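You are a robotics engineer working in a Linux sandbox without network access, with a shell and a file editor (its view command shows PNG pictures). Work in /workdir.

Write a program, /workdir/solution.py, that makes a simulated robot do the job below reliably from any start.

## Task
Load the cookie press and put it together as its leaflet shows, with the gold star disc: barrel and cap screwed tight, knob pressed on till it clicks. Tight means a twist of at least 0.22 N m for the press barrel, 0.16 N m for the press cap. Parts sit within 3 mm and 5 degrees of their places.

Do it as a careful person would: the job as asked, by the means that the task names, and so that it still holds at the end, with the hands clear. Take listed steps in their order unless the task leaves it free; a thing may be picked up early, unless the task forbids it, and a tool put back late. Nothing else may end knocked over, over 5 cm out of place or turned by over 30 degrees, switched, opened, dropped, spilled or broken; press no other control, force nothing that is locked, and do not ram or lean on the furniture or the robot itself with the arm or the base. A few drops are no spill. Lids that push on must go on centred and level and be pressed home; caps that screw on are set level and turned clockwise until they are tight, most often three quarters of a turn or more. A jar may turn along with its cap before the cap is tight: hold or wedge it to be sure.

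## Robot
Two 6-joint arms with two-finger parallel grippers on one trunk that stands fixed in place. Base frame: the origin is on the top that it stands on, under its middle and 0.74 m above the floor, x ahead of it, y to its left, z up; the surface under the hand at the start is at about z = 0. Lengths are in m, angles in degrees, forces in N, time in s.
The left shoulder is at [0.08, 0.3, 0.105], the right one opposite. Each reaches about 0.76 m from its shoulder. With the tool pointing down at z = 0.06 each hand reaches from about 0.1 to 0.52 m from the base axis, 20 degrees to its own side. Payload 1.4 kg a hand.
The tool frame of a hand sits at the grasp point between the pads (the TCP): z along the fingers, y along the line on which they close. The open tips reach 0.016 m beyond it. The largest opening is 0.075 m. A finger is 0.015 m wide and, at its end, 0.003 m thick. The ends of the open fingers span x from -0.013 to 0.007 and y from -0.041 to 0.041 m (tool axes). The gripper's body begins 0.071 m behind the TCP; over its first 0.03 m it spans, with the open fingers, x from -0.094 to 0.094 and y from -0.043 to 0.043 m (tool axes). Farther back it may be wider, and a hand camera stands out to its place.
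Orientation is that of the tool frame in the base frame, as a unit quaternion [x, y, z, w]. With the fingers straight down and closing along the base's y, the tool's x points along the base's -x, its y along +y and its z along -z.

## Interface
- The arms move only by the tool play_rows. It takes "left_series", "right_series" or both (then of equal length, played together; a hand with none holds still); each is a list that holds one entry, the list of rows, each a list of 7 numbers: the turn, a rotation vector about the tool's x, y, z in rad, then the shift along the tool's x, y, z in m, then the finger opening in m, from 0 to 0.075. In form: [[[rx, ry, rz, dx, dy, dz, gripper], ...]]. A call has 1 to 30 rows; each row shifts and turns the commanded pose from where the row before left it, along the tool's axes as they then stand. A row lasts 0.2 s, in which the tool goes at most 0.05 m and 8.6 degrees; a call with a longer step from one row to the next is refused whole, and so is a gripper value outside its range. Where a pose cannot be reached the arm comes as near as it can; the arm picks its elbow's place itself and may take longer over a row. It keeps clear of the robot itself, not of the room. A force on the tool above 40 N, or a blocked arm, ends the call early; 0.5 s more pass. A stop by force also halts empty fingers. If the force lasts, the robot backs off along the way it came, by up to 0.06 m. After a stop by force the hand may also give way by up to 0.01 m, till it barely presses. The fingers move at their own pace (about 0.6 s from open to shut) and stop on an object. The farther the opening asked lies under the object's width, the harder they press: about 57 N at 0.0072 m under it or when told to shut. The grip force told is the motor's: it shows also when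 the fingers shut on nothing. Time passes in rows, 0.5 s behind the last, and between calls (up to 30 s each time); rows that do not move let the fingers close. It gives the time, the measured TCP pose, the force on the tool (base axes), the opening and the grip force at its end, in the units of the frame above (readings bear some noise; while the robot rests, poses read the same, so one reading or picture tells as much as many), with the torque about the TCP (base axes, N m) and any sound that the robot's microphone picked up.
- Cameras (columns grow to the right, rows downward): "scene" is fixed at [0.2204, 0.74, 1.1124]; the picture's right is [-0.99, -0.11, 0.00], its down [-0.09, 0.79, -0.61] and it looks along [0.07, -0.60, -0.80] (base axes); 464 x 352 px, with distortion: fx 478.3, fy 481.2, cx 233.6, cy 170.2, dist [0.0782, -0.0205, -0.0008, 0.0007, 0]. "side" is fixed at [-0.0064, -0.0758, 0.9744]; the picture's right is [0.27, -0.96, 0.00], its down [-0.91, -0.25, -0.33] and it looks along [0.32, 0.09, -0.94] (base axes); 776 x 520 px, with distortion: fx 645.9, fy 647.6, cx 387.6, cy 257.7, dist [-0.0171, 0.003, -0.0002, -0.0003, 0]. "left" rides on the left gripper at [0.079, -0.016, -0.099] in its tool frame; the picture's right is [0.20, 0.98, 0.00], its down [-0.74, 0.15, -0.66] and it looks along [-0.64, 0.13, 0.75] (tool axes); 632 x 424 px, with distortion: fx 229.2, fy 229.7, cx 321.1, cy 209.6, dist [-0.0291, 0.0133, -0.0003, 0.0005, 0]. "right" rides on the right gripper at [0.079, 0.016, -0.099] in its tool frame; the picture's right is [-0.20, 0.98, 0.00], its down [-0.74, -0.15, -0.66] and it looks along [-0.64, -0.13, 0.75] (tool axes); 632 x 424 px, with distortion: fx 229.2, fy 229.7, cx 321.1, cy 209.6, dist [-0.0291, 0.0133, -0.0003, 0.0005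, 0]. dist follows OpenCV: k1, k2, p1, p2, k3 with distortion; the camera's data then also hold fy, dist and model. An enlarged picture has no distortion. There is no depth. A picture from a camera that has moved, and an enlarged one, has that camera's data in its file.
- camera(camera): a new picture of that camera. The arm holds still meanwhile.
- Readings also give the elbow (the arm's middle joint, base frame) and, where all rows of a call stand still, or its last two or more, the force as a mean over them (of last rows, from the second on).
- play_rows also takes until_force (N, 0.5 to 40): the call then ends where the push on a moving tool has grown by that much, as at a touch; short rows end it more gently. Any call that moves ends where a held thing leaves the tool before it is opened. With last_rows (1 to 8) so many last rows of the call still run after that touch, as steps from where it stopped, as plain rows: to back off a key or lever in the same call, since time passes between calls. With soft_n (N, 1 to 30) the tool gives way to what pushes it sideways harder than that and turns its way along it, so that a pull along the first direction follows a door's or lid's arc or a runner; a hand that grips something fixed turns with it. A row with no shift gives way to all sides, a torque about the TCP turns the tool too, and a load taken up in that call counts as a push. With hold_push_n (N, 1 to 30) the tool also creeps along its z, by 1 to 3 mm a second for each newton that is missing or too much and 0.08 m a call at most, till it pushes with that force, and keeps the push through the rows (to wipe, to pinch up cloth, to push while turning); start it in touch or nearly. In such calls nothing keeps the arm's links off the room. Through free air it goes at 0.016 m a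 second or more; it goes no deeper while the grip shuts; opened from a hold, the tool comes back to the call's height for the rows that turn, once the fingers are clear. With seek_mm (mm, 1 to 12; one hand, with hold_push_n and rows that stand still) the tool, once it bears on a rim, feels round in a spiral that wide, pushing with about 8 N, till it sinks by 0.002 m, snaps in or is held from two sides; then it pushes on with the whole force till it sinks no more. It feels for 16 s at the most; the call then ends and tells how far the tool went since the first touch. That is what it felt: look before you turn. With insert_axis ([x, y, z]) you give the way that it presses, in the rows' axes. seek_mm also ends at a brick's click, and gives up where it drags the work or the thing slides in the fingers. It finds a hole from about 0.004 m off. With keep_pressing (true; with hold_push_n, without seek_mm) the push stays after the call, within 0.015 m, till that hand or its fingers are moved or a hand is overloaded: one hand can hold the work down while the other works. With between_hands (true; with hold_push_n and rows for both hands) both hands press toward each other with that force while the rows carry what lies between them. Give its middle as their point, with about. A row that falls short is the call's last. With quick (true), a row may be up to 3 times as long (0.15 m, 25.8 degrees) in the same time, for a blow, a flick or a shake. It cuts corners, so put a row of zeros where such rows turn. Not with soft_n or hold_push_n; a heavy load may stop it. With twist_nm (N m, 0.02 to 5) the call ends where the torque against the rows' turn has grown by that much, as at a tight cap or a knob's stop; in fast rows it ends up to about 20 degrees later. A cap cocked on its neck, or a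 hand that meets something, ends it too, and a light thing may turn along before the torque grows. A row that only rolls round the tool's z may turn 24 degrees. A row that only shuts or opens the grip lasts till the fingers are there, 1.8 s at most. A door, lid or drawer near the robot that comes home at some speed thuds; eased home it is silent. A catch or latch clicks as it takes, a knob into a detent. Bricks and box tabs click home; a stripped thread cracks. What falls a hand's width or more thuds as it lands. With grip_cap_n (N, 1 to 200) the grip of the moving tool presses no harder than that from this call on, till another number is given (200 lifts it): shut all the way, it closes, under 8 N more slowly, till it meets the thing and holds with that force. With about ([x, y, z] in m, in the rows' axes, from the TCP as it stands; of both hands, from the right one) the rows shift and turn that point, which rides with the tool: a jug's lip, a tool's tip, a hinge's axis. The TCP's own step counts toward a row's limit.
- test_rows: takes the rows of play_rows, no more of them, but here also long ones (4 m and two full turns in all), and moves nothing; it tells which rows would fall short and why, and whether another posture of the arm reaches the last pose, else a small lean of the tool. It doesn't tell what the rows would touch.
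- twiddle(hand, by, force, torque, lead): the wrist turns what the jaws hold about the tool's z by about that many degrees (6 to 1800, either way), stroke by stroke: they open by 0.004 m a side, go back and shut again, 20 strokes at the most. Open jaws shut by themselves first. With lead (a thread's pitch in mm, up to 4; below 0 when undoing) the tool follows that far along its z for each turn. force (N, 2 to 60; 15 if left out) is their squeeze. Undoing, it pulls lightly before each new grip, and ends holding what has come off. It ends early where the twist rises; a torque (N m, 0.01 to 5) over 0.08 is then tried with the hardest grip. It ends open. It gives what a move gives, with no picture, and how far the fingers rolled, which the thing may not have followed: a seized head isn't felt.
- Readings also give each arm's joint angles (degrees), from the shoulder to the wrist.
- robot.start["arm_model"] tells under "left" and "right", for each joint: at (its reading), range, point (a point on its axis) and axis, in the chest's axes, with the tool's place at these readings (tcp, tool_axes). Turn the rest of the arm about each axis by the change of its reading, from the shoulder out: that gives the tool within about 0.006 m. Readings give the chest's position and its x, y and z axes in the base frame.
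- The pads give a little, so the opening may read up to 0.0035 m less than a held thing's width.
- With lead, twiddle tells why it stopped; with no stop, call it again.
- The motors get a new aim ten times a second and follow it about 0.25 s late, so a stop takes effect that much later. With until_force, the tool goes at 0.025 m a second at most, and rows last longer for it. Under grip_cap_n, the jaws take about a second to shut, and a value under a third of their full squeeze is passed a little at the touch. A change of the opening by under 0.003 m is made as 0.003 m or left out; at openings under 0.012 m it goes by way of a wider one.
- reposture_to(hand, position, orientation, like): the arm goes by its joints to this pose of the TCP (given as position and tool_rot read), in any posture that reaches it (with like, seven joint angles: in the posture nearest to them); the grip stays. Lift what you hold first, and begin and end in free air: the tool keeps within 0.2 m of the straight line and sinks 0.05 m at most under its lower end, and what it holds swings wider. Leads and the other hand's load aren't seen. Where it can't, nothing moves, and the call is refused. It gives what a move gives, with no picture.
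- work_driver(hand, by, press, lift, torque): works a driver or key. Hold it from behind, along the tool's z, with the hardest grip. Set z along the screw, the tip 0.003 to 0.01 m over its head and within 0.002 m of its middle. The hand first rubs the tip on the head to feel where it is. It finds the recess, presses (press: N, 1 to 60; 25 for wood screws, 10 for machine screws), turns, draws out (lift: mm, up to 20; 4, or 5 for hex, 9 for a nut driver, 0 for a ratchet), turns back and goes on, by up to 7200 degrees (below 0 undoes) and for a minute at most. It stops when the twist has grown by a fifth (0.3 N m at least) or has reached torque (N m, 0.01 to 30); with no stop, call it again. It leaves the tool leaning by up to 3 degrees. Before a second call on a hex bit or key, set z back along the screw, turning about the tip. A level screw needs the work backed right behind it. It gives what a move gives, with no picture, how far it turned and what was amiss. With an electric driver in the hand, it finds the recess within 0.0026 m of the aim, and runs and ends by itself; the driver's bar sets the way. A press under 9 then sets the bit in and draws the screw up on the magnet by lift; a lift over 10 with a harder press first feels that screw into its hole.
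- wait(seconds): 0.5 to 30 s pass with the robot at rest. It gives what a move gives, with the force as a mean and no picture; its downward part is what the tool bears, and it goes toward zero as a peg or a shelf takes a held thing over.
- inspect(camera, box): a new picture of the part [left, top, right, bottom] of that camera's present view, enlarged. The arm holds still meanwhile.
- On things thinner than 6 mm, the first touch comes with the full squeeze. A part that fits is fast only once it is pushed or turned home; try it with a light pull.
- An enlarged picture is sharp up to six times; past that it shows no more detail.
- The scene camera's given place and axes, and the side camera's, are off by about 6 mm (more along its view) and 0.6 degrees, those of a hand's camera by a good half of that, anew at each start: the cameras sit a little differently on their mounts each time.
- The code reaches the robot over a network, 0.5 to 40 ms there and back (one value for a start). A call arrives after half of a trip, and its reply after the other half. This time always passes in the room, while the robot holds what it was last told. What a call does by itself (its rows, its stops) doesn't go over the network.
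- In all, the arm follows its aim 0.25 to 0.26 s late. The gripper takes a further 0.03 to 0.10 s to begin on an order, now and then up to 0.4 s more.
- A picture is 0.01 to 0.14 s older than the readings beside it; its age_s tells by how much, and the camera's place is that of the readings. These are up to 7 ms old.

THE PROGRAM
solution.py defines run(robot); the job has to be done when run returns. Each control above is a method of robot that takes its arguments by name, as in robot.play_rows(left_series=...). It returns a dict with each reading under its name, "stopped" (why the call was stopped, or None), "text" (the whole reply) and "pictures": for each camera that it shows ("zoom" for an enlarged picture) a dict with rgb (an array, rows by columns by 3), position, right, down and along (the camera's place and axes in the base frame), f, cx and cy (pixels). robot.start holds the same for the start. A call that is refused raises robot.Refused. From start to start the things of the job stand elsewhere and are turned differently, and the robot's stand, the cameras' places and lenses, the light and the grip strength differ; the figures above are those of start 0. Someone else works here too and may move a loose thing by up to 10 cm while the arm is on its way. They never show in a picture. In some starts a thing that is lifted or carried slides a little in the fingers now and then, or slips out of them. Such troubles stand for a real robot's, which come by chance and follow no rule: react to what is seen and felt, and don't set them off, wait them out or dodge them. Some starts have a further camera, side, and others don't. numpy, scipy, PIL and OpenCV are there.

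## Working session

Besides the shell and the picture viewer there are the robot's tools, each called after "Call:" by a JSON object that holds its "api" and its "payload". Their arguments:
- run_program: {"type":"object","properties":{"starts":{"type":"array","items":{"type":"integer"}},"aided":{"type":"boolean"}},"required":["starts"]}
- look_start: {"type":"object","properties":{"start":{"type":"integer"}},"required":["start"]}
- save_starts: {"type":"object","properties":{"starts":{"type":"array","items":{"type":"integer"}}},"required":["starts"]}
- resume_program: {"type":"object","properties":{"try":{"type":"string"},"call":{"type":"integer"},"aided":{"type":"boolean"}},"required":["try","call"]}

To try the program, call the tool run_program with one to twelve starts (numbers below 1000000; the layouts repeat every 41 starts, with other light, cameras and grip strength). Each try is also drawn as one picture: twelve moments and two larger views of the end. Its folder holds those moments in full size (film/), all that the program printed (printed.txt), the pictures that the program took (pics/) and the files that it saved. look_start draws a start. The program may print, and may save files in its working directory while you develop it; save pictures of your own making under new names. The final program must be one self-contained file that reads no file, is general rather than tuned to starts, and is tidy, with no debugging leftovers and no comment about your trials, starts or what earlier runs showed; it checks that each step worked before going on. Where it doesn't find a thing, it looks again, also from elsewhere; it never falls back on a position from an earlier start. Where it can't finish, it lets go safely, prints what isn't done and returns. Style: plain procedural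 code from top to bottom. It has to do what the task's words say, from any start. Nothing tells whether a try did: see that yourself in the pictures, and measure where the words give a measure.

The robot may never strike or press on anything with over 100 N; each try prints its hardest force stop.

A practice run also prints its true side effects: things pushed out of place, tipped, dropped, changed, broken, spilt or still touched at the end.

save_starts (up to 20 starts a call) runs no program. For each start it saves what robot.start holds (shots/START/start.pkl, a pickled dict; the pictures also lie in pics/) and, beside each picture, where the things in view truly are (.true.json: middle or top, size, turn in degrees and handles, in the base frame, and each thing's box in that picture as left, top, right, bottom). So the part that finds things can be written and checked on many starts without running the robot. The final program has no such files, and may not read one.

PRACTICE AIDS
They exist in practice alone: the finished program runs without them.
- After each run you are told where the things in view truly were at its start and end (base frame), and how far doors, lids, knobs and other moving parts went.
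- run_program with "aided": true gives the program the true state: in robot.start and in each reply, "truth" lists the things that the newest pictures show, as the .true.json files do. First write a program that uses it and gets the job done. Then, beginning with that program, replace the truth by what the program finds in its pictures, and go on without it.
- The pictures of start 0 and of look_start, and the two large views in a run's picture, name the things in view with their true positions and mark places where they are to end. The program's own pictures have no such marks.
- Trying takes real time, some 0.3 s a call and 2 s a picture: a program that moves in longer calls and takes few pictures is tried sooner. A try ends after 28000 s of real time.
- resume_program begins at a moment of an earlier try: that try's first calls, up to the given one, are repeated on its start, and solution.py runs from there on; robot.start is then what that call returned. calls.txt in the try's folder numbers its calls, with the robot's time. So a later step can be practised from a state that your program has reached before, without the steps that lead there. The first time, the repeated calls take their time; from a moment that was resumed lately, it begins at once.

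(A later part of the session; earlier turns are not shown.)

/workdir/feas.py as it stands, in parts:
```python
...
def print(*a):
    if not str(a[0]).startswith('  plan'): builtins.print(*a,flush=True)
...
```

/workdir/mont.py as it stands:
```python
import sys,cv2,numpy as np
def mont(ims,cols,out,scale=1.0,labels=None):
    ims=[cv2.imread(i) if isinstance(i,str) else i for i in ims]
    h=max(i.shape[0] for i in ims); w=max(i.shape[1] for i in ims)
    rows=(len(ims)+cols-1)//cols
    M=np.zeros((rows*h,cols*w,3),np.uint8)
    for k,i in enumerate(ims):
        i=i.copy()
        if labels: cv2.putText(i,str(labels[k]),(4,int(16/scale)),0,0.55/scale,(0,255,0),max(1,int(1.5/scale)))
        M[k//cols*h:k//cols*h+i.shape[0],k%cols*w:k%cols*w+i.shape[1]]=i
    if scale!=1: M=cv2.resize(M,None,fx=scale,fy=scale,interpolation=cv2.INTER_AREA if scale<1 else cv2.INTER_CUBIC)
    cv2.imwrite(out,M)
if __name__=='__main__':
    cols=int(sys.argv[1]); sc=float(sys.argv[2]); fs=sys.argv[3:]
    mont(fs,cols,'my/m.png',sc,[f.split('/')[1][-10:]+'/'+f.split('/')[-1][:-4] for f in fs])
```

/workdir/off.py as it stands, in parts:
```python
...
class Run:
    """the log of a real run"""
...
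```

Call:
{"api": "run_program", "payload": {"starts": [3,7,11,16,23,4]}}

```text
start 3: the program ran to its end; ended at 1249 s after 1100 calls; force stops 0; side effects: none; picture: runs/040_start3/film.png
truly, at the start (base frame, m): cookie press foot middle [0.387, 0.031, 0.017], turned -38.0 degrees; gold star disc middle [0.367, 0.173, 0.02], turned -86.0 degrees; brown dough round middle [0.459, 0.278, 0.022], turned 124.0 degrees; cream dough round middle [0.361, 0.252, 0.022], turned -86.0 degrees; pink dough round middle [0.196, 0.135, 0.012], turned -58.0 degrees; press plunger middle [0.273, 0.007, 0.042], turned -43.0 degrees; orange stop collar middle [0.316, -0.23, 0.017], turned 116.0 degrees; press barrel middle [0.459, -0.19, 0.034], turned 120.0 degrees; press cap middle [0.35, -0.145, 0.018], turned -90.0 degrees; plunger knob middle [0.169, -0.15, 0.015], turned 79.0 degrees; dough board middle [0.364, 0.212, 0.009], turned -86.0 degrees; black cross disc middle [0.448, 0.179, 0.02], turned -86.0 degrees; press parts board middle [0.355, -0.18, 0.005], turned -90.0 degrees; silver sun disc middle [0.285, 0.167, 0.02], turned -86.0 degrees; cookie press leaflet middle [0.627, 0.02, 0.133], turned -90.0 degrees
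truly, at the end (base frame, m): cookie press foot middle [0.38, 0.046, 0.017], turned -80.0 degrees; gold star disc middle [0.38, 0.047, 0.022], turned -143.0 degrees; brown dough round middle [0.38, 0.046, 0.036], turned 79.0 degrees; cream dough round middle [0.38, 0.047, 0.06], turned -123.0 degrees; pink dough round middle [0.38, 0.046, 0.084], turned -99.0 degrees; press plunger middle [0.38, 0.046, 0.137], turned -46.0 degrees; orange stop collar middle [0.38, 0.047, 0.142], turned 136.0 degrees; press barrel middle [0.38, 0.046, 0.076], turned -49.0 degrees; press cap middle [0.38, 0.046, 0.127], turned 94.0 degrees; plunger knob middle [0.162, -0.018, 0.015], turned -32.0 degrees; dough board middle [0.364, 0.212, 0.009], turned -86.0 degrees; silver sun disc middle [0.285, 0.167, 0.02], turned -86.0 degrees; press parts board middle [0.355, -0.18, 0.005], turned -90.0 degrees; black cross disc middle [0.448, 0.179, 0.02], turned -86.0 degrees; yellow t-shirt middle [0.147, -0.794, 0.026], its own corners (two of the hem, then the upper outer ends) [[0.033, -0.815, 0.002], [0.114, -0.815, 0.001], [0.165, -0.737, 0.004], [0.151, -0.799, 0.027]], the middle of its top edge [0.058, -0.759, 0.004], 23% lying open
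[859] trouble: the right hand has no way to set the knob down
[876] trouble: the right hand can't get at the press
[963] trouble: the right hand can't get at the press
[1024] trouble: the right hand can't get at the press
[1088] trouble: the right hand can't get at the press
[1094] trouble: the left arm can't reach that far
[1094] trouble: the right hand can't get at the press
[1098] trouble: the left arm can't reach that far
[1100] not done: knob

start 7: the program ran to its end; ended at 1164 s after 1110 calls; force stops 0; side effects: none; picture: runs/040_start7/film.png
truly, at the start (base frame, m): cookie press foot middle [0.246, -0.068, 0.017], turned -50.0 degrees; gold star disc middle [0.261, 0.075, 0.02], turned -92.0 degrees; brown dough round middle [0.149, 0.192, 0.022], turned -92.0 degrees; cream dough round middle [0.247, 0.149, 0.022], turned -136.0 degrees; pink dough round middle [0.345, 0.152, 0.022], turned -92.0 degrees; press plunger middle [0.135, -0.17, 0.045], turned -92.0 degrees; orange stop collar middle [0.25, -0.33, 0.017], turned -90.0 degrees; press barrel middle [0.42, -0.36, 0.026], turned -128.0 degrees; press cap middle [0.25, -0.245, 0.018], turned -90.0 degrees; press parts board middle [0.255, -0.28, 0.005], turned -90.0 degrees; black cross disc middle [0.343, 0.072, 0.02], turned -92.0 degrees; dough board middle [0.262, 0.114, 0.009], turned -92.0 degrees; cookie press leaflet middle [0.521, -0.064, 0.133], turned -89.0 degrees; silver sun disc middle [0.179, 0.077, 0.02], turned -92.0 degrees
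truly, at the end (base frame, m): cookie press foot middle [0.244, -0.064, 0.017], turned -60.0 degrees; gold star disc middle [0.243, -0.065, 0.022], turned -103.0 degrees; brown dough round middle [0.245, -0.065, 0.036], turned -163.0 degrees; cream dough round middle [0.244, -0.064, 0.06], turned -159.0 degrees; pink dough round middle [0.243, -0.064, 0.084], turned -126.0 degrees; press plunger middle [0.244, -0.064, 0.137], turned -66.0 degrees; orange stop collar middle [0.245, -0.065, 0.142], turned 15.0 degrees; press barrel middle [0.244, -0.064, 0.076], turned 22.0 degrees; press cap middle [0.244, -0.064, 0.127], turned 88.0 degrees; plunger knob middle [0.244, -0.064, 0.183], turned 170.0 degrees; press parts board middle [0.255, -0.28, 0.005], turned -90.0 degrees; dough board middle [0.262, 0.114, 0.009], turned -92.0 degrees; silver sun disc middle [0.179, 0.077, 0.02], turned -92.0 degrees; black cross disc middle [0.343, 0.072, 0.02], turned -92.0 degrees
[940] trouble: the knob won't go in
[960] trouble: the right hand can't get at the press
[999] trouble: the right hand can't get at the press
[1004] trouble: the right hand can't get at the press
[1110] the cookie press is loaded and put together

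start 11: the program ran to its end; ended at 184 s after 166 calls; force stops 0; side effects: none; picture: runs/040_start11/film.png
truly, at the start (base frame, m): cookie press foot middle [0.278, -0.062, 0.017], turned 28.0 degrees; gold star disc middle [0.305, 0.13, 0.02], turned -90.0 degrees; brown dough round middle [0.462, 0.271, 0.012], turned -10.0 degrees; cream dough round middle [0.305, 0.21, 0.022], turned -90.0 degrees; pink dough round middle [0.139, 0.192, 0.012], turned -177.0 degrees; press plunger middle [0.208, -0.312, 0.052], turned -20.0 degrees; orange stop collar middle [0.354, -0.262, 0.017], turned -82.0 degrees; press barrel middle [0.284, -0.349, 0.03], turned -53.0 degrees; press cap middle [0.267, -0.218, 0.018], turned 9.0 degrees; plunger knob middle [0.139, -0.22, 0.015], turned -2.0 degrees; press parts board middle [0.305, -0.23, 0.005], turned -90.0 degrees; dough board middle [0.305, 0.17, 0.009], turned -90.0 degrees; black cross disc middle [0.387, 0.13, 0.02], turned -90.0 degrees; silver sun disc middle [0.223, 0.13, 0.02], turned -90.0 degrees; cookie press leaflet middle [0.578, -0.054, 0.133], turned -90.0 degrees
truly, at the end (base frame, m): cookie press foot middle [0.278, -0.062, 0.017], turned 28.0 degrees; gold star disc middle [0.305, 0.13, 0.02], turned -90.0 degrees; brown dough round middle [0.462, 0.271, 0.012], turned -10.0 degrees; cream dough round middle [0.305, 0.21, 0.022], turned -90.0 degrees; pink dough round middle [0.139, 0.192, 0.012], turned -177.0 degrees; press plunger middle [0.208, -0.312, 0.052], turned -20.0 degrees; orange stop collar middle [0.354, -0.262, 0.017], turned -82.0 degrees; press barrel middle [0.284, -0.349, 0.03], turned -53.0 degrees; press cap middle [0.267, -0.218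, 0.018], turned 9.0 degrees; press parts board middle [0.305, -0.23, 0.005], turned -90.0 degrees; dough board middle [0.305, 0.17, 0.009], turned -90.0 degrees; silver sun disc middle [0.223, 0.13, 0.02], turned -90.0 degrees; black cross disc middle [0.387, 0.13, 0.02], turned -90.0 degrees
[164] trouble: the foot is nowhere to be seen
[166] not done: gold disc, barrel, brown dough, cream dough, pink dough, plunger, cap, collar, knob

start 16: the program ran to its end; ended at 891 s after 828 calls; force stops 0; side effects: none; picture: runs/040_start16/film.png
truly, at the start (base frame, m): cookie press foot middle [0.221, -0.041, 0.017], turned -68.0 degrees; gold star disc middle [0.255, 0.08, 0.02], turned -90.0 degrees; brown dough round middle [0.339, 0.177, 0.022], turned 160.0 degrees; cream dough round middle [0.255, 0.16, 0.022], turned -90.0 degrees; pink dough round middle [0.294, -0.147, 0.012], turned -125.0 degrees; press plunger middle [0.404, -0.293, 0.045], turned 29.0 degrees; orange stop collar middle [0.25, -0.33, 0.017], turned -90.0 degrees; press barrel middle [0.403, -0.204, 0.026], turned 4.0 degrees; press cap middle [0.25, -0.245, 0.018], turned -90.0 degrees; plunger knob middle [0.134, -0.357, 0.025], turned -111.0 degrees; press parts board middle [0.255, -0.28, 0.005], turned -90.0 degrees; black cross disc middle [0.337, 0.08, 0.02], turned -90.0 degrees; cookie press leaflet middle [0.527, -0.08, 0.133], turned -90.0 degrees; dough board middle [0.255, 0.12, 0.009], turned -90.0 degrees; silver sun disc middle [0.173, 0.08, 0.02], turned -90.0 degrees
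truly, at the end (base frame, m): cookie press foot middle [0.218, -0.035, 0.017], turned -101.0 degrees; gold star disc middle [0.217, -0.034, 0.022], turned -120.0 degrees; brown dough round middle [0.217, -0.035, 0.036], turned 116.0 degrees; cream dough round middle [0.219, -0.035, 0.06], turned -97.0 degrees; pink dough round middle [0.217, -0.035, 0.084], turned -108.0 degrees; press plunger middle [0.218, -0.036, 0.137], turned 82.0 degrees; orange stop collar middle [0.218, -0.035, 0.142], turned 20.0 degrees; press barrel middle [0.218, -0.035, 0.076], turned 18.0 degrees; press cap middle [0.218, -0.035, 0.127], turned 75.0 degrees; plunger knob middle [0.135, -0.356, 0.025], turned -111.0 degrees; press parts board middle [0.256, -0.279, 0.005], turned -90.0 degrees; dough board middle [0.255, 0.12, 0.009], turned -90.0 degrees; black cross disc middle [0.337, 0.08, 0.02], turned -90.0 degrees; silver sun disc middle [0.173, 0.08, 0.02], turned -90.0 degrees; cookie press leaflet middle [0.529, -0.079, 0.133], turned -90.0 degrees
[771] trouble: the right hand did not get there: out of reach
[781] trouble: the right hand did not get there: out of reach
[791] trouble: the right hand did not get there: out of reach
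[802] trouble: the right hand did not get there: out of reach
[812] trouble: the right hand did not get there: out of reach
[823] trouble: the right hand did not get there: out of reach
[828] not done: knob

start 23: the program ran to its end; ended at 1160 s after 1074 calls; force stops 0; side effects: none; picture: runs/040_start23/film.png
truly, at the start (base frame, m): cookie press foot middle [0.265, -0.173, 0.017], turned -145.0 degrees; gold star disc middle [0.255, -0.02, 0.02], turned -90.0 degrees; brown dough round middle [0.12, 0.093, 0.019], turned 157.0 degrees; cream dough round middle [0.209, 0.063, 0.022], turned -173.0 degrees; pink dough round middle [0.391, 0.097, 0.018], turned -107.0 degrees; press plunger middle [0.381, -0.502, 0.042], turned -78.0 degrees; orange stop collar middle [0.26, -0.415, 0.017], turned 92.0 degrees; press barrel middle [0.164, -0.453, 0.034], turned 3.0 degrees; press cap middle [0.25, -0.345, 0.018], turned -90.0 degrees; plunger knob middle [0.159, -0.347, 0.025], turned 12.0 degrees; press parts board middle [0.255, -0.38, 0.005], turned -90.0 degrees; dough board middle [0.255, 0.02, 0.009], turned -90.0 degrees; black cross disc middle [0.337, -0.02, 0.02], turned -90.0 degrees; silver sun disc middle [0.173, -0.02, 0.02], turned -90.0 degrees; yellow t-shirt middle [0.047, -0.994, 0.026], its own corners (two of the hem, then the upper outer ends) [[-0.067, -1.015, 0.002], [0.014, -1.015, 0.001], [0.065, -0.937, 0.004], [0.051, -0.999, 0.027]], the middle of its top edge [-0.042, -0.959, 0.004], 23% lying open
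truly, at the end (base frame, m): cookie press foot middle [0.263, -0.17, 0.017], turned 158.0 degrees; gold star disc middle [0.263, -0.17, 0.022], turned 178.0 degrees; brown dough round middle [0.263, -0.17, 0.036], turned 24.0 degrees; cream dough round middle [0.264, -0.17, 0.06], turned 123.0 degrees; pink dough round middle [0.264, -0.17, 0.084], turned -177.0 degrees; press plunger middle [0.264, -0.17, 0.137], turned -24.0 degrees; orange stop collar middle [0.264, -0.17, 0.142], turned -168.0 degrees; press barrel middle [0.263, -0.17, 0.076], turned 43.0 degrees; press cap middle [0.263, -0.17, 0.127], turned 159.0 degrees; plunger knob middle [0.335, -0.24, 0.015], turned 82.0 degrees; press parts board middle [0.255, -0.38, 0.005], turned -90.0 degrees; cookie press leaflet middle [0.502, -0.195, 0.133], turned -91.0 degrees; black cross disc middle [0.337, -0.02, 0.02], turned -90.0 degrees; silver sun disc middle [0.173, -0.02, 0.02], turned -90.0 degrees; dough board middle [0.255, 0.02, 0.009], turned -90.0 degrees
[178] trouble: the gold disc is not in its seat
[196] trouble: the left hand did not get there: it met something
[199] trouble: the left hand can't get at the press
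[212] trouble: the gold disc is not in the fingers
[213] trouble: the gold disc is not in the fingers
[960] trouble: the right hand has no way to set the knob down
[978] trouble: the right hand can't get at the press
[983] trouble: the right hand can't get at the press
[988] trouble: the right hand can't get at the press
[993] trouble: the right hand can't get at the press
[1051] trouble: the right hand has no way to set the knob down
[1074] not done: knob

start 4: the program ran to its end; ended at 1752 s after 1572 calls; force stops 0; side effects: none; picture: runs/040_start4/film.png
truly, at the start (base frame, m): cookie press foot middle [0.372, 0.039, 0.017], turned 34.0 degrees; gold star disc middle [0.356, 0.177, 0.02], turned -87.0 degrees; brown dough round middle [0.236, 0.349, 0.012], turned -15.0 degrees; cream dough round middle [0.337, 0.238, 0.022], turned -76.0 degrees; pink dough round middle [0.268, 0.052, 0.012], turned -84.0 degrees; press plunger middle [0.273, -0.107, 0.052], turned -170.0 degrees; orange stop collar middle [0.373, -0.22, 0.017], turned 136.0 degrees; press barrel middle [0.282, -0.243, 0.035], turned -172.0 degrees; press cap middle [0.367, -0.149, 0.018], turned -89.0 degrees; plunger knob middle [0.447, -0.293, 0.015], turned 165.0 degrees; dough board middle [0.354, 0.217, 0.009], turned -87.0 degrees; black cross disc middle [0.438, 0.181, 0.02], turned -87.0 degrees; press parts board middle [0.373, -0.184, 0.005], turned -89.0 degrees; silver sun disc middle [0.274, 0.172, 0.02], turned -87.0 degrees; cookie press leaflet middle [0.618, -0.008, 0.133], turned -92.0 degrees
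truly, at the end (base frame, m): cookie press foot middle [0.378, 0.072, 0.017], turned -134.0 degrees; gold star disc middle [0.378, 0.072, 0.022], turned 101.0 degrees; brown dough round middle [0.379, 0.071, 0.036], turned -138.0 degrees; cream dough round middle [0.379, 0.071, 0.06], turned -139.0 degrees; pink dough round middle [0.379, 0.072, 0.084], turned -125.0 degrees; press plunger middle [0.379, 0.072, 0.137], turned -180.0 degrees; orange stop collar middle [0.379, 0.072, 0.142], turned 130.0 degrees; press barrel middle [0.378, 0.072, 0.076], turned -79.0 degrees; press cap middle [0.378, 0.072, 0.127], turned 75.0 degrees; plunger knob middle [0.379, 0.072, 0.183], turned 143.0 degrees; dough board middle [0.354, 0.217, 0.009], turned -87.0 degrees; silver sun disc middle [0.274, 0.172, 0.02], turned -87.0 degrees; press parts board middle [0.373, -0.184, 0.005], turned -89.0 degrees; black cross disc middle [0.438, 0.181, 0.02], turned -87.0 degrees; yellow t-shirt middle [0.147, -0.794, 0.026], its own corners (two of the hem, then the upper outer ends) [[0.033, -0.815, 0.002], [0.114, -0.815, 0.001], [0.165, -0.737, 0.004], [0.151, -0.799, 0.027]], the middle of its top edge [0.058, -0.759, 0.004], 23% lying open
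[1010] trouble: the knob could not be picked up
[1015] trouble: the right hand can't get at the press
[1183] trouble: the right hand can't get at the knob
[1211] trouble: the right hand can't get at the press
[1295] trouble: the right hand can't get at the press
[1572] the cookie press is loaded and put together
```

```bash
cd /workdir && for s in 3 23; do echo "=== $s"; sed -n '/== call.*collar/,$p' runs/040_start$s/dev.txt | grep -v '^  held\|^  press\|^  aim' | cut -c1-170 | head -60; done
```

```text
=== 3
== call 746 collar cpu 106
  plan knob None inf
  plan knob ('right', [83.0, 19.0, 124.0, 66.0, 25.0, -42.0], 144, 17) 16.2
  see knob 0.82 [-1.58 -1.06 -2.14] 0.5
  see knob 0.86 [ 0.6  -0.66  0.39] 0.2
  lower 12.0 [ 0.39  2.9  -7.75] [ 1.25  1.58 -3.05  0.1  -0.02  0.11]
  stood knob 0.85 [148.11 -38.67   7.78] [0.57 0.66 0.49]
  plan knob ('right', [64.0, 26.0, 98.0, 66.0, -5.0, 9.0], 52, 20) -4.2
  see knob 0.67 [ 1.44 -0.36 -2.7 ] 1.2
  see knob 0.65 [-0.01  0.46  0.15] 0.4
  lower 12.0 [-0.48  0.64 -6.77] [ 0.63  2.2  -4.5   0.07  0.04  0.11]
  stood knob 0.54 [159.71 -33.28  -1.37] [-0.01  0.05  1.  ]
  found knob [159.49 -32.34  -1.  ] [-0. -0.  1.] 0.75
  plan knob ('right', [52.0, -8.0, 142.0, 21.0, -39.0, -54.0], 45, 20) 5.9
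  plan knob ('right', [52.0, -8.0, 142.0, 21.0, -39.0, -54.0], 45, 20) 5.6
  see knob 0.76 [-0.79 -0.04 -0.77] 0.2
  see knob 0.71 [-0.71  0.1   0.16] 0.1
trouble: the right hand has no way to set the knob down
  lower 12.0 [ 0.08  0.94 -6.67] [ 0.48  1.82 -4.43  0.05 -0.04 -0.07]
  stood knob 0.75 [155.89 -30.06  -0.18] [-0.01 -0.01  1.  ]
  plan knob ('right', [53.0, -9.0, 141.0, 22.0, -39.0, -54.0], 45, 24) 8.9
trouble: the right hand can't get at the press
  plan knob None inf
  plan knob ('right', [70.0, 2.0, 124.0, 41.0, 10.0, 32.0], 17, 20) -5.7
  see knob 0.78 [ 0.69 -0.38 -0.73] 0.9
  see knob 0.77 [ 0.39 -0.26  0.1 ] 0.3
  lower 12.0 [ 0.57 -0.1  -6.27] [ 0.28  1.2  -4.34  0.02 -0.02 -0.02]
  stood knob 0.77 [161.21 -19.63  -0.51] [-0.01 -0.01  1.  ]
  plan knob None inf
  plan knob ('right', [68.0, 6.0, 119.0, 45.0, -14.0, -58.0], 17, 20) -5.4
  see knob 0.74 [ 0.29 -0.22 -0.95] 0.5
  see knob 0.74 [-0.9   0.2   0.43] 0.3
  lower 12.0 [ 0.17  0.86 -6.36] [ 0.38  1.01 -4.29  0.05 -0.04 -0.02]
  stood knob 0.78 [160.5  -18.83  -0.18] [-0.01 -0.01  1.  ]
  plan knob None inf
  plan knob ('right', [69.0, 10.0, 115.0, 46.0, -1.0, -7.0], 10, 20) -5.5
  see knob 0.78 [-0.17 -0.03 -1.06] 0.2
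  see knob 0.76 [ 0.29 -0.22  0.29] 0.1
  lower 12.0 [ 0.78  2.23 -6.54] [ 0.04  0.25 -3.82  0.08 -0.04 -0.04]
  stood knob 0.79 [159.8  -16.3   -0.66] [-0.01 -0.01  1.  ]
  plan knob ('right', [68.0, -16.0, 152.0, 0.0, -4.0, -7.0], 45, 20) 5.9
trouble: the right hand can't get at the press
  plan knob None inf
  plan knob ('right', [69.0, 5.0, 122.0, 37.0, -1.0, -7.0], 17, 20) -5.7
  see knob 0.76 [-0.57 -0.02 -0.62] 0.1
  see knob 0.74 [-0.21 -0.41 -0.34] 0.1
  lower 12.0 [-0.02  0.38 -6.54] [ 0.43  1.04 -4.25  0.06  0.01 -0.01]
  stood knob 0.77 [160.14 -19.24  -0.45] [-0.01 -0.01  1.  ]
  plan knob None inf
  plan knob ('right', [68.0, 10.0, 115.0, 48.0, 6.0, 31.0], 10, 20) -5.7
  see knob 0.8 [ 1.5  -0.41 -0.82] 0.6
  see knob 0.79 [-1.67  0.28  0.05] 0.2
  lower 12.0 [ 0.67  0.8  -6.35] [ 0.08  0.52 -3.85  0.03 -0.01  0.01]
  stood knob 0.79 [160.6  -19.78  -0.76] [-0.01 -0.    1.  ]
  plan knob ('right', [57.0, -11.0, 144.0, 12.0, -31.0, -39.0], 45, 24) 9.1
trouble: the right hand can't get at the press
  plan knob None inf
  plan knob ('right', [65.0, 18.0, 106.0, 57.0, 0.0, 29.0], 0, 20) -5.4
  see knob 0.8 [ 1.19 -0.78 -1.48] 0.2
  see knob 0.8 [0.09 0.38 0.08] 0.3
=== 23
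== call 874 collar cpu 118
  plan knob None inf
  plan knob ('right', [-49.0, -20.0, 143.0, 63.0, -6.0, 24.0], -10, 20) 0.0
  see knob 0.86 [-2.06 -1.07 -1.33] 3.1
  see knob 0.83 [-0.51 -0.17 -0.21] 0.4
  lower 12.0 [ 1.63  0.04 -5.93] [ 0.17  0.11 -4.63 -0.02 -0.08 -0.03]
  stood knob 0.8 [ 351.91 -235.02    1.45] [-0.01 -0.    1.  ]
  plan knob ('right', [-0.0, -5.0, 135.0, 27.0, -34.0, -57.0], 38, 20) 5.3
  plan knob ('right', [-0.0, -5.0, 135.0, 27.0, -34.0, -57.0], 38, 20) 6.0
  see knob 0.76 [-1.83  0.32 -0.76] 0.5
  see knob 0.74 [ 0.21  0.42 -0.48] 0.2
trouble: the right hand has no way to set the knob down
  lower 12.0 [-0.36  0.45 -4.39] [ 1.94  0.6  -6.98  0.06 -0.12 -0.05]
  stood knob 0.77 [ 333.57 -245.54    1.33] [-0. -0.  1.]
  plan knob ('right', [4.0, -20.0, 147.0, 15.0, -18.0, -23.0], 38, 24) 9.2
trouble: the right hand can't get at the press
  plan knob ('right', [-3.0, -4.0, 133.0, 38.0, -38.0, -73.0], 38, 24) 9.1
trouble: the right hand can't get at the press
  plan knob ('right', [-3.0, -4.0, 133.0, 38.0, -38.0, -73.0], 38, 24) 9.2
trouble: the right hand can't get at the press
  plan knob ('right', [-4.0, 1.0, 128.0, 46.0, -39.0, -86.0], 38, 24) 9.4
trouble: the right hand can't get at the press
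  plan knob ('right', [8.0, -7.0, 134.0, 30.0, -14.0, -32.0], 24, 20) 5.3
  plan knob ('right', [8.0, -21.0, 149.0, 12.0, -10.0, -12.0], 38, 22) 6.9
  see knob 0.76 [-1.02  1.18 -1.17] 0.2
  see knob 0.76 [ 0.1  -0.31 -0.09] 0.4
trouble: the right hand has no way to set the knob down
  lower 12.0 [ 2.28  0.92 -5.07] [ 1.39  0.28 -5.76  0.04 -0.12 -0.03]
  stood knob 0.79 [ 335.35 -240.7     1.33] [-0.01 -0.    1.  ]
not done: knob
== call 1074 end cpu 131
```

```bash
cd /workdir && for s in 7 4; do echo "=== $s"; sed -n '/== call.*collar/,$p' runs/040_start$s/dev.txt | grep -v '^  held\|^  press\|^  see' | cut -c1-150 | head -90; done
```

```text
=== 7
== call 745 collar cpu 107
  plan knob None inf
  plan knob ('right', [6.0, -19.0, 143.0, 67.0, -6.0, 26.0], -10, 20) -2.0
  lower 12.0 [ 2.32 -1.32 -4.87] [ 0.15  0.07 -2.99 -0.03 -0.04  0.06]
  stood knob 0.47 [ 459.75 -427.56    2.7 ] [-0.27  0.12  0.96]
  found knob [ 456.14 -425.96    2.34] [-0.01 -0.    1.  ] 0.74
  plan knob ('right', [-21.0, 14.0, 118.0, 11.0, -10.0, -9.0], 38, 20) 3.3
  plan knob ('right', [-21.0, 14.0, 118.0, 11.0, -10.0, -9.0], 38, 20) 3.7
  aim 212.0 [ -1.51  -0.31 -11.04] 0.44
  aim 212.0 [-0.34  1.72  3.15] 0.41
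  aim 201.0 [-0.43  1.63 -9.27] 0.5
  aim 201.0 [-0.2   1.76 -2.19] 0.28
  aim 201.0 [-0.06 -0.16  0.4 ] 0.03
  lower 18.0 [ 1.51  0.06 -2.52] [ 0.08  2.   -4.07  0.09 -0.09 -0.09]
  aim 201.0 [-0.18  0.05 -1.82] 0.14
  aim 201.0 [-1.32 -0.54 -1.32] 0.12
  aim 201.0 [-0.02 -0.19  0.44] 0.09
  lower 18.0 [ 1.71  1.04 -2.42] [ 0.09  1.48 -3.74  0.03 -0.07 -0.05]
  aim 201.0 [-0.73 -0.9  -1.57] 0.25
  aim 201.0 [-1.11  0.19 -1.14] 0.34
  aim 201.0 [-0.17 -0.7  -0.24] 0.4
  lower 18.0 [ 1.09  0.7  -2.04] [ 0.23  1.76 -4.11  0.06 -0.08 -0.06]
  aim 201.0 [-0.74  0.75 -1.95] 0.27
  aim 201.0 [-0.81  0.68 -0.14] 0.07
  aim 201.0 [ 0.8  -0.52  0.12] 0.27
  aim 201.0 [ 0.37 -0.55 -0.77] 0.25
  lower 18.0 [ 2.27  0.81 -1.83] [ 0.01  1.73 -4.09  0.05 -0.09 -0.05]
  aim 201.0 [-2.46 -3.2  -1.19] 0.24
  aim 201.0 [-0.69 -0.3  -1.34] 0.26
  lower 18.0 [ 1.5  -0.06 -2.77] [ 0.05  2.07 -4.06  0.08 -0.12 -0.11]
  aim 201.0 [-0.84  4.77 -3.31] 0.32
  aim 201.0 [-0.53  0.44  0.28] 0.04
  lower 18.0 [ 2.53  0.75 -1.82] [ 0.02  1.71 -4.1   0.07 -0.09 -0.01]
trouble: the knob won't go in
  lower 12.0 [ 3.69 -0.91 -4.12] [ 0.95 -0.33 -2.39  0.   -0.06  0.05]
  stood knob 0.74 [ 445.19 -421.31    1.81] [-0.01  0.    1.  ]
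  plan knob ('right', [-21.0, 9.0, 129.0, -1.0, -11.0, -8.0], 45, 20) 6.1
trouble: the right hand can't get at the press
  plan knob None inf
  plan knob ('right', [-16.0, 22.0, 101.0, 37.0, 11.0, 31.0], 24, 20) -5.7
  lower 12.0 [ 2.11  0.57 -4.48] [ 1.17 -0.65 -3.65  0.01 -0.07  0.01]
  stood knob 0.74 [ 442.65 -418.63    1.84] [-0.01  0.    1.  ]
  plan knob ('right', [-6.0, 16.0, 115.0, 23.0, 37.0, 53.0], 45, 24) 7.7
trouble: the right hand can't get at the press
  plan knob ('right', [-22.0, 12.0, 120.0, 13.0, -17.0, -19.0], 38, 20) 4.7
trouble: the right hand can't get at the press
  plan knob ('right', [-20.0, 11.0, 122.0, 10.0, -10.0, -9.0], 38, 20) 3.2
  plan knob ('right', [-12.0, 21.0, 104.0, 36.0, 24.0, 52.0], 31, 20) 3.6
  aim 212.0 [  0.57   1.96 -12.2 ] 0.78
  aim 212.0 [-0.37 -0.26  0.69] 0.41
  aim 201.0 [-0.15  0.27 -9.39] 0.33
  aim 201.0 [ 0.    1.25 -0.29] 0.17
  aim 201.0 [ 0.22  0.25 -0.46] 0.17
  lower 18.0 [ -0.58  -1.31 -13.42] [ 0.68  1.09 -2.44  0.1   0.05  0.08]
  [1093] None | heard: snap
  click at 19 [ -0.61  -0.34 -16.42   0.01   0.07   0.02]
  lower 19.0 [ -0.34  -0.29 -13.97] [ 0.69  0.96 -2.55  0.06  0.02  0.04]
  height knob [243.5  -66.54   0.18] rest 0.59 0.33 [0. 0.] part 0.77 0.14 [0.  0.5]
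== call 1108 knob cpu 148
the cookie press is loaded and put together
== call 1110 end cpu 148
=== 4
== call 773 collar cpu 110
  plan knob ('right', [-11.0, 18.0, 114.0, 29.0, -41.0, -59.0], 45, 20) 4.8
  plan knob None inf
  plan knob ('right', [2.0, 28.0, 93.0, 54.0, 14.0, 54.0], 17, 20) -6.9
  lower 12.0 [ 2.67  0.58 -3.21] [ 0.77 -0.54 -4.24  0.04 -0.1   0.02]
  stood knob 0.77 [ 383.67 -378.09    3.01] [-0.02 -0.01  1.  ]
  plan knob None inf
  plan knob ('right', [-13.0, 13.0, 112.0, 40.0, 0.0, 2.0], 17, 20) -6.8
  lower 12.0 [-0.22  0.44 -3.48] [ 1.34 -0.45 -4.77  0.02 -0.05  0.01]
  stood knob 0.78 [ 359.95 -379.92    2.65] [-0.02 -0.01  1.  ]
  plan knob None inf
  plan knob ('right', [-15.0, 9.0, 118.0, 39.0, -0.0, -0.0], 17, 20) -6.5
  lower 12.0 [ 2.17 -0.44 -3.17] [ 0.98 -0.28 -4.68 -0.02 -0.07 -0.01]
  stood knob 0.77 [ 362.93 -379.21    3.  ] [-0.02 -0.01  1.  ]
  plan knob None inf
  plan knob ('right', [-14.0, 15.0, 109.0, 49.0, -0.0, -0.0], 10, 20) -6.5
  lower 12.0 [ 2.6  -0.74 -3.11] [ 0.36 -0.05 -4.46 -0.04 -0.07  0.01]
  stood knob 0.79 [ 363.21 -380.2     2.88] [-0.02 -0.01  1.  ]
  plan knob None inf
  plan knob ('right', [-15.0, 15.0, 109.0, 49.0, -0.0, 1.0], 10, 20) -6.5
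  lower 12.0 [ 0.72  0.15 -3.47] [ 0.61 -0.21 -4.32 -0.03 -0.05  0.01]
  stood knob 0.78 [ 361.43 -379.49    2.88] [-0.02 -0.01  1.  ]
  plan knob None inf
  plan knob ('right', [-15.0, 9.0, 118.0, 40.0, 0.0, 1.0], 17, 20) -6.5
  lower 12.0 [ 0.91  1.57 -3.37] [ 1.18 -0.78 -4.85  0.01 -0.08  0.02]
  stood knob 0.76 [ 360.98 -377.8     2.72] [-0.02 -0.01  1.  ]
  plan knob None inf
  plan knob ('right', [-14.0, 9.0, 118.0, 40.0, -0.0, 0.0], 17, 20) -6.5
  lower 12.0 [ 1.03 -1.42 -3.1 ] [ 1.26 -0.03 -5.01 -0.06 -0.09 -0.  ]
  stood knob 0.77 [ 361.28 -380.28    2.82] [-0.02 -0.01  1.  ]
trouble: the knob could not be picked up
  plan knob ('right', [-18.0, -11.0, 148.0, 2.0, -8.0, -10.0], 45, 24) 7.1
trouble: the right hand can't get at the press
  plan knob None inf
  plan knob ('right', [-15.0, 15.0, 110.0, 48.0, -0.0, -0.0], 10, 20) -6.4
  lower 12.0 [ 2.02 -1.17 -3.37] [ 0.45  0.12 -4.42 -0.06 -0.09 -0.02]
  stood knob 0.79 [ 362.23 -380.34    2.29] [-0.02 -0.01  1.  ]
  plan knob None inf
  plan knob ('right', [-15.0, 9.0, 117.0, 40.0, -6.0, -19.0], 17, 20) -6.4
  lower 12.0 [ 1.24 -0.39 -3.28] [ 1.15 -0.27 -4.74 -0.04 -0.06 -0.02]
  stood knob 0.78 [ 361.56 -379.69    2.92] [-0.02 -0.01  1.  ]
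  plan knob None inf
  plan knob ('right', [-15.0, 9.0, 117.0, 40.0, -6.0, -20.0], 17, 20) -6.4
  lower 12.0 [ 2.24 -1.55 -3.09] [ 0.99  0.05 -4.51 -0.06 -0.03 -0.04]
  stood knob 0.77 [ 364.6  -381.79    3.1 ] [-0.02 -0.01  1.  ]
  plan knob None inf
  plan knob ('right', [-15.0, 4.0, 125.0, 30.0, -0.0, -1.0], 24, 20) -6.3
  lower 12.0 [ 2.89 -1.72 -3.59] [ 1.32 -0.05 -4.37 -0.08 -0.07 -0.05]
  stood knob 0.75 [ 362.9  -382.18    2.83] [-0.01 -0.    1.  ]
  plan knob None inf
  plan knob ('right', [-18.0, 5.0, 123.0, 34.0, -13.0, -33.0], 24, 20) -6.2
  lower 12.0 [ 3.81 -2.61 -3.22] [ 1.27  0.14 -4.52 -0.1  -0.11 -0.06]
  stood knob 0.75 [ 364.42 -382.87    2.89] [-0.02 -0.    1.  ]
  plan knob None inf
  plan knob ('right', [-13.0, 16.0, 109.0, 51.0, -7.0, -40.0], 10, 20) -6.3
  lower 12.0 [ 0.92 -1.43 -3.3 ] [ 0.65  0.22 -4.37 -0.08 -0.04 -0.05]
  stood knob 0.79 [ 361.13 -381.4     2.66] [-0.02 -0.01  1.  ]
trouble: the right hand can't get at the knob
  plan knob None inf
  plan knob ('right', [-11.0, 7.0, 121.0, 39.0, 16.0, 42.0], 24, 20) -6.2
  lower 12.0 [ 2.23 -1.   -3.18] [ 1.57 -0.42 -4.84 -0.01 -0.07  0.03]
  stood knob 0.75 [ 362.88 -379.91    3.23] [-0.01 -0.    1.  ]
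  plan knob ('right', [-21.0, -9.0, 145.0, 5.0, -18.0, -21.0], 45, 24) 8.3
trouble: the right hand can't get at the press
  plan knob None inf
  plan knob ('right', [-14.0, 10.0, 116.0, 43.0, 9.0, 29.0], 17, 20) -6.3
  lower 12.0 [ 0.44 -1.68 -3.5 ] [ 1.26  0.08 -4.62 -0.07 -0.03 -0.03]
  stood knob 0.77 [ 360.35 -380.61    3.08] [-0.02 -0.01  1.  ]
  plan knob None inf
  plan knob ('right', [-17.0, 4.0, 125.0, 32.0, -9.0, -21.0], 24, 20) -6.4
  lower 12.0 [ 2.65 -1.29 -3.48] [ 1.41 -0.22 -4.47 -0.03 -0.07 -0.03]
  stood knob 0.75 [ 361.92 -380.58    2.97] [-0.01 -0.    1.  ]
  plan knob None inf
  plan knob ('right', [-14.0, 9.0, 117.0, 40.0, -0.0, -1.0], 17, 20) -6.1
  lower 12.0 [ 1.49 -0.81 -3.38] [ 1.11 -0.19 -4.8  -0.04 -0.1   0.01]
  stood knob 0.77 [ 361.38 -381.01    2.52] [-0.02 -0.01  1.  ]
  plan knob ('right', [-14.0, -11.0, 148.0, 1.0, 1.0, -0.0], 45, 24) 8.4
trouble: the right hand can't get at the press
  plan knob None inf
  plan knob ('right', [-15.0, 15.0, 110.0, 49.0, 1.0, 9.0], 10, 20) -6.3
  lower 12.0 [ 2.39 -0.61 -3.24] [ 0.37 -0.07 -4.42 -0.02 -0.09  0.01]
  stood knob 0.8 [ 362.58 -380.27    3.03] [-0.01 -0.01  1.  ]
  plan knob None inf
  plan knob ('right', [-18.0, 6.0, 122.0, 36.0, -16.0, -39.0], 24, 20) -6.3
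  lower 12.0 [ 3.8  -1.53 -3.48] [ 1.17 -0.21 -4.39 -0.05 -0.12 -0.  ]
  stood knob 0.76 [ 364.25 -381.25    2.66] [-0.02 -0.    1.  ]
  plan knob None inf
  plan knob ('right', [-15.0, 16.0, 109.0, 49.0, 3.0, 18.0], 10, 20) -6.5
  lower 12.0 [ 0.58 -1.6  -3.36] [ 0.68  0.22 -4.48 -0.06 -0.07  0.01]
  stood knob 0.79 [ 360.87 -381.62    2.5 ] [-0.02 -0.01  1.  ]
```

```bash
cd /workdir && ls runs | tr '\n' ' '; ls runs/040_start7 | head; grep -il "dent\|squash\|crush\|spoil" -r runs/*/*.txt *.md *.txt 2>/dev/null | head; ls my/*.py | tr '\n' ' '; grep -l knob my/*.py
```

```text
002_start0 004_start0 005_start3 006_start16 007_start2 008_start2 009_start1 009_start13 009_start4 010_start0 010_start5 011_start1 011_start13 011_start16 011_start19 011_start23 011_start25 011_start3 011_start30 011_start7 011_start9 012_start23 012_start3 012_start30 013_start0 014_start0 015_start0 016_start0 017_start0 018_start0 019_start0 020_start0 021_start0 022_start0 023_start0 024_start0 025_start0 026_start0 027_start0 028_start0 029_start0 030_start0 031_start0 032_start0 033_start0 034_start0 035_start0 035_start1 035_start2 036_start1 036_start2 036_start3 036_start5 037_start11 037_start15 037_start19 037_start23 037_start3 037_start7 038_start3 039_start16 040_start11 040_start16 040_start23 040_start3 040_start4 040_start7 calls.txt
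dev.txt
film
film.png
log.pkl
pics
printed.txt
solution.py
my/x_collect.py my/z_body.py 
```

```bash
cd /workdir && cat pics.py; python3 - <<'E'
from off import *
r=Run('040_start7')
print([(i,l['call'],l['hand'][0],l['by'][-3:-1]) for i,l in enumerate(r.pics) if 800<l['call']<890])
E
```

```text
# usage: pics.py RUN firstcall lastcall -> my/m.png
import sys
from off import *
r=Run(sys.argv[1]); a,b=int(sys.argv[2]),int(sys.argv[3])
ims=[]
for i,l in enumerate(r.pics):
    if a<=l['call']<=b:
        im=cv2.imread(r.F[i]); im=cv2.resize(im,None,fx=380/max(im.shape[:2]),fy=380/max(im.shape[:2]),interpolation=cv2.INTER_AREA)
        cv2.putText(im,'%d %s'%(l['call'],l['hand']),(4,16),0,0.55,(0,0,255),2); ims.append(im)
n=len(ims); c=min(n,4); W=380
out=np.zeros((((n+c-1)//c)*W,c*W,3),np.uint8)
for k,im in enumerate(ims): out[k//c*W:k//c*W+im.shape[0],k%c*W:k%c*W+im.shape[1]]=im
cv2.imwrite('my/'+(sys.argv[4] if len(sys.argv)>4 else 'm')+'.png',out); print(n)
[(236, 805, 'l', ['picture_of_press', 'close_up']), (237, 817, 'r', ['look_closely', 'close_up']), (238, 820, 'r', ['look_closely', 'close_up']), (239, 827, 'r', ['look_at_held', 'close_up']), (240, 830, 'r', ['look_at_held', 'close_up']), (241, 831, 'r', ['picture_of_press', 'close_up']), (242, 834, 'r', ['look_at_held', 'close_up']), (243, 835, 'r', ['picture_of_press', 'close_up']), (244, 836, 'r', ['look_at_held', 'close_up']), (245, 837, 'r', ['picture_of_press', 'close_up']), (246, 842, 'r', ['look_at_held', 'close_up']), (247, 843, 'r', ['picture_of_press', 'close_up']), (248, 849, 'r', ['look_at_held', 'close_up']), (249, 850, 'r', ['picture_of_press', 'close_up']), (250, 854, 'r', ['look_at_held', 'close_up']), (251, 855, 'r', ['picture_of_press', 'close_up']), (252, 861, 'r', ['look_at_held', 'close_up']),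 (253, 862, 'r', ['picture_of_press', 'close_up']), (254, 868, 'r', ['look_at_held', 'close_up']), (255, 869, 'r', ['picture_of_press', 'close_up']), (256, 873, 'r', ['look_at_held', 'close_up']), (257, 874, 'r', ['picture_of_press', 'close_up']), (258, 877, 'r', ['look_at_held', 'close_up']), (259, 878, 'r', ['picture_of_press', 'close_up']), (260, 882, 'r', ['look_at_held', 'close_up']), (261, 883, 'r', ['picture_of_press', 'close_up']), (262, 887, 'r', ['look_at_held', 'close_up']), (263, 888, 'r', ['picture_of_press', 'close_up'])]
```

```bash
cd /workdir; python3 pics.py 040_start7 849 878; sed -n '/== call.*collar/,/won.t go in/p' runs/040_start7/dev.txt | grep '^  held\|^  press\|^  aim\|lower' | cut -c1-150 | tail -42 | head -30
```

```text
12
  press cap 0.62 [243.32 -66.06   0.77] [0.28 0.15]
  aim 212.0 [-0.34  1.72  3.15] 0.41
  press cap 0.62 [243.32 -66.12   0.82] [0.28 0.16]
  aim 201.0 [-0.43  1.63 -9.27] 0.5
  press cap 0.64 [243.18 -62.24  -1.53] [ 0.3  -0.19]
  aim 201.0 [-0.2   1.76 -2.19] 0.28
  press cap 0.64 [243.32 -62.1   -1.26] [ 0.25 -0.18]
  aim 201.0 [-0.06 -0.16  0.4 ] 0.03
  lower 18.0 [ 1.51  0.06 -2.52] [ 0.08  2.   -4.07  0.09 -0.09 -0.09]
  press cap 0.62 [243.77 -63.02  -1.39] [ 0.47 -0.08]
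  aim 201.0 [-0.18  0.05 -1.82] 0.14
  press cap 0.62 [243.03 -62.2   -1.49] [ 0.46 -0.22]
  aim 201.0 [-1.32 -0.54 -1.32] 0.12
  press cap 0.63 [243.5  -61.87  -1.32] [ 0.36 -0.26]
  aim 201.0 [-0.02 -0.19  0.44] 0.09
  lower 18.0 [ 1.71  1.04 -2.42] [ 0.09  1.48 -3.74  0.03 -0.07 -0.05]
  press cap 0.61 [243.42 -63.83  -2.52] [ 0.55 -0.07]
  aim 201.0 [-0.73 -0.9  -1.57] 0.25
  press cap 0.64 [242.42 -60.72  -1.24] [ 0.58 -0.37]
  aim 201.0 [-1.11  0.19 -1.14] 0.34
  press cap 0.63 [242.87 -61.83  -1.39] [ 0.45 -0.22]
  aim 201.0 [-0.17 -0.7  -0.24] 0.4
  lower 18.0 [ 1.09  0.7  -2.04] [ 0.23  1.76 -4.11  0.06 -0.08 -0.06]
  press cap 0.63 [243.28 -62.67  -1.38] [ 0.56 -0.21]
  aim 201.0 [-0.74  0.75 -1.95] 0.27
  press cap 0.63 [242.96 -61.69  -1.52] [ 0.52 -0.28]
  aim 201.0 [-0.81  0.68 -0.14] 0.07
  press cap 0.63 [242.72 -61.63  -1.61] [ 0.52 -0.26]
  aim 201.0 [ 0.8  -0.52  0.12] 0.27
  press cap 0.62 [243.66 -63.    -1.48] [ 0.57 -0.24]
```

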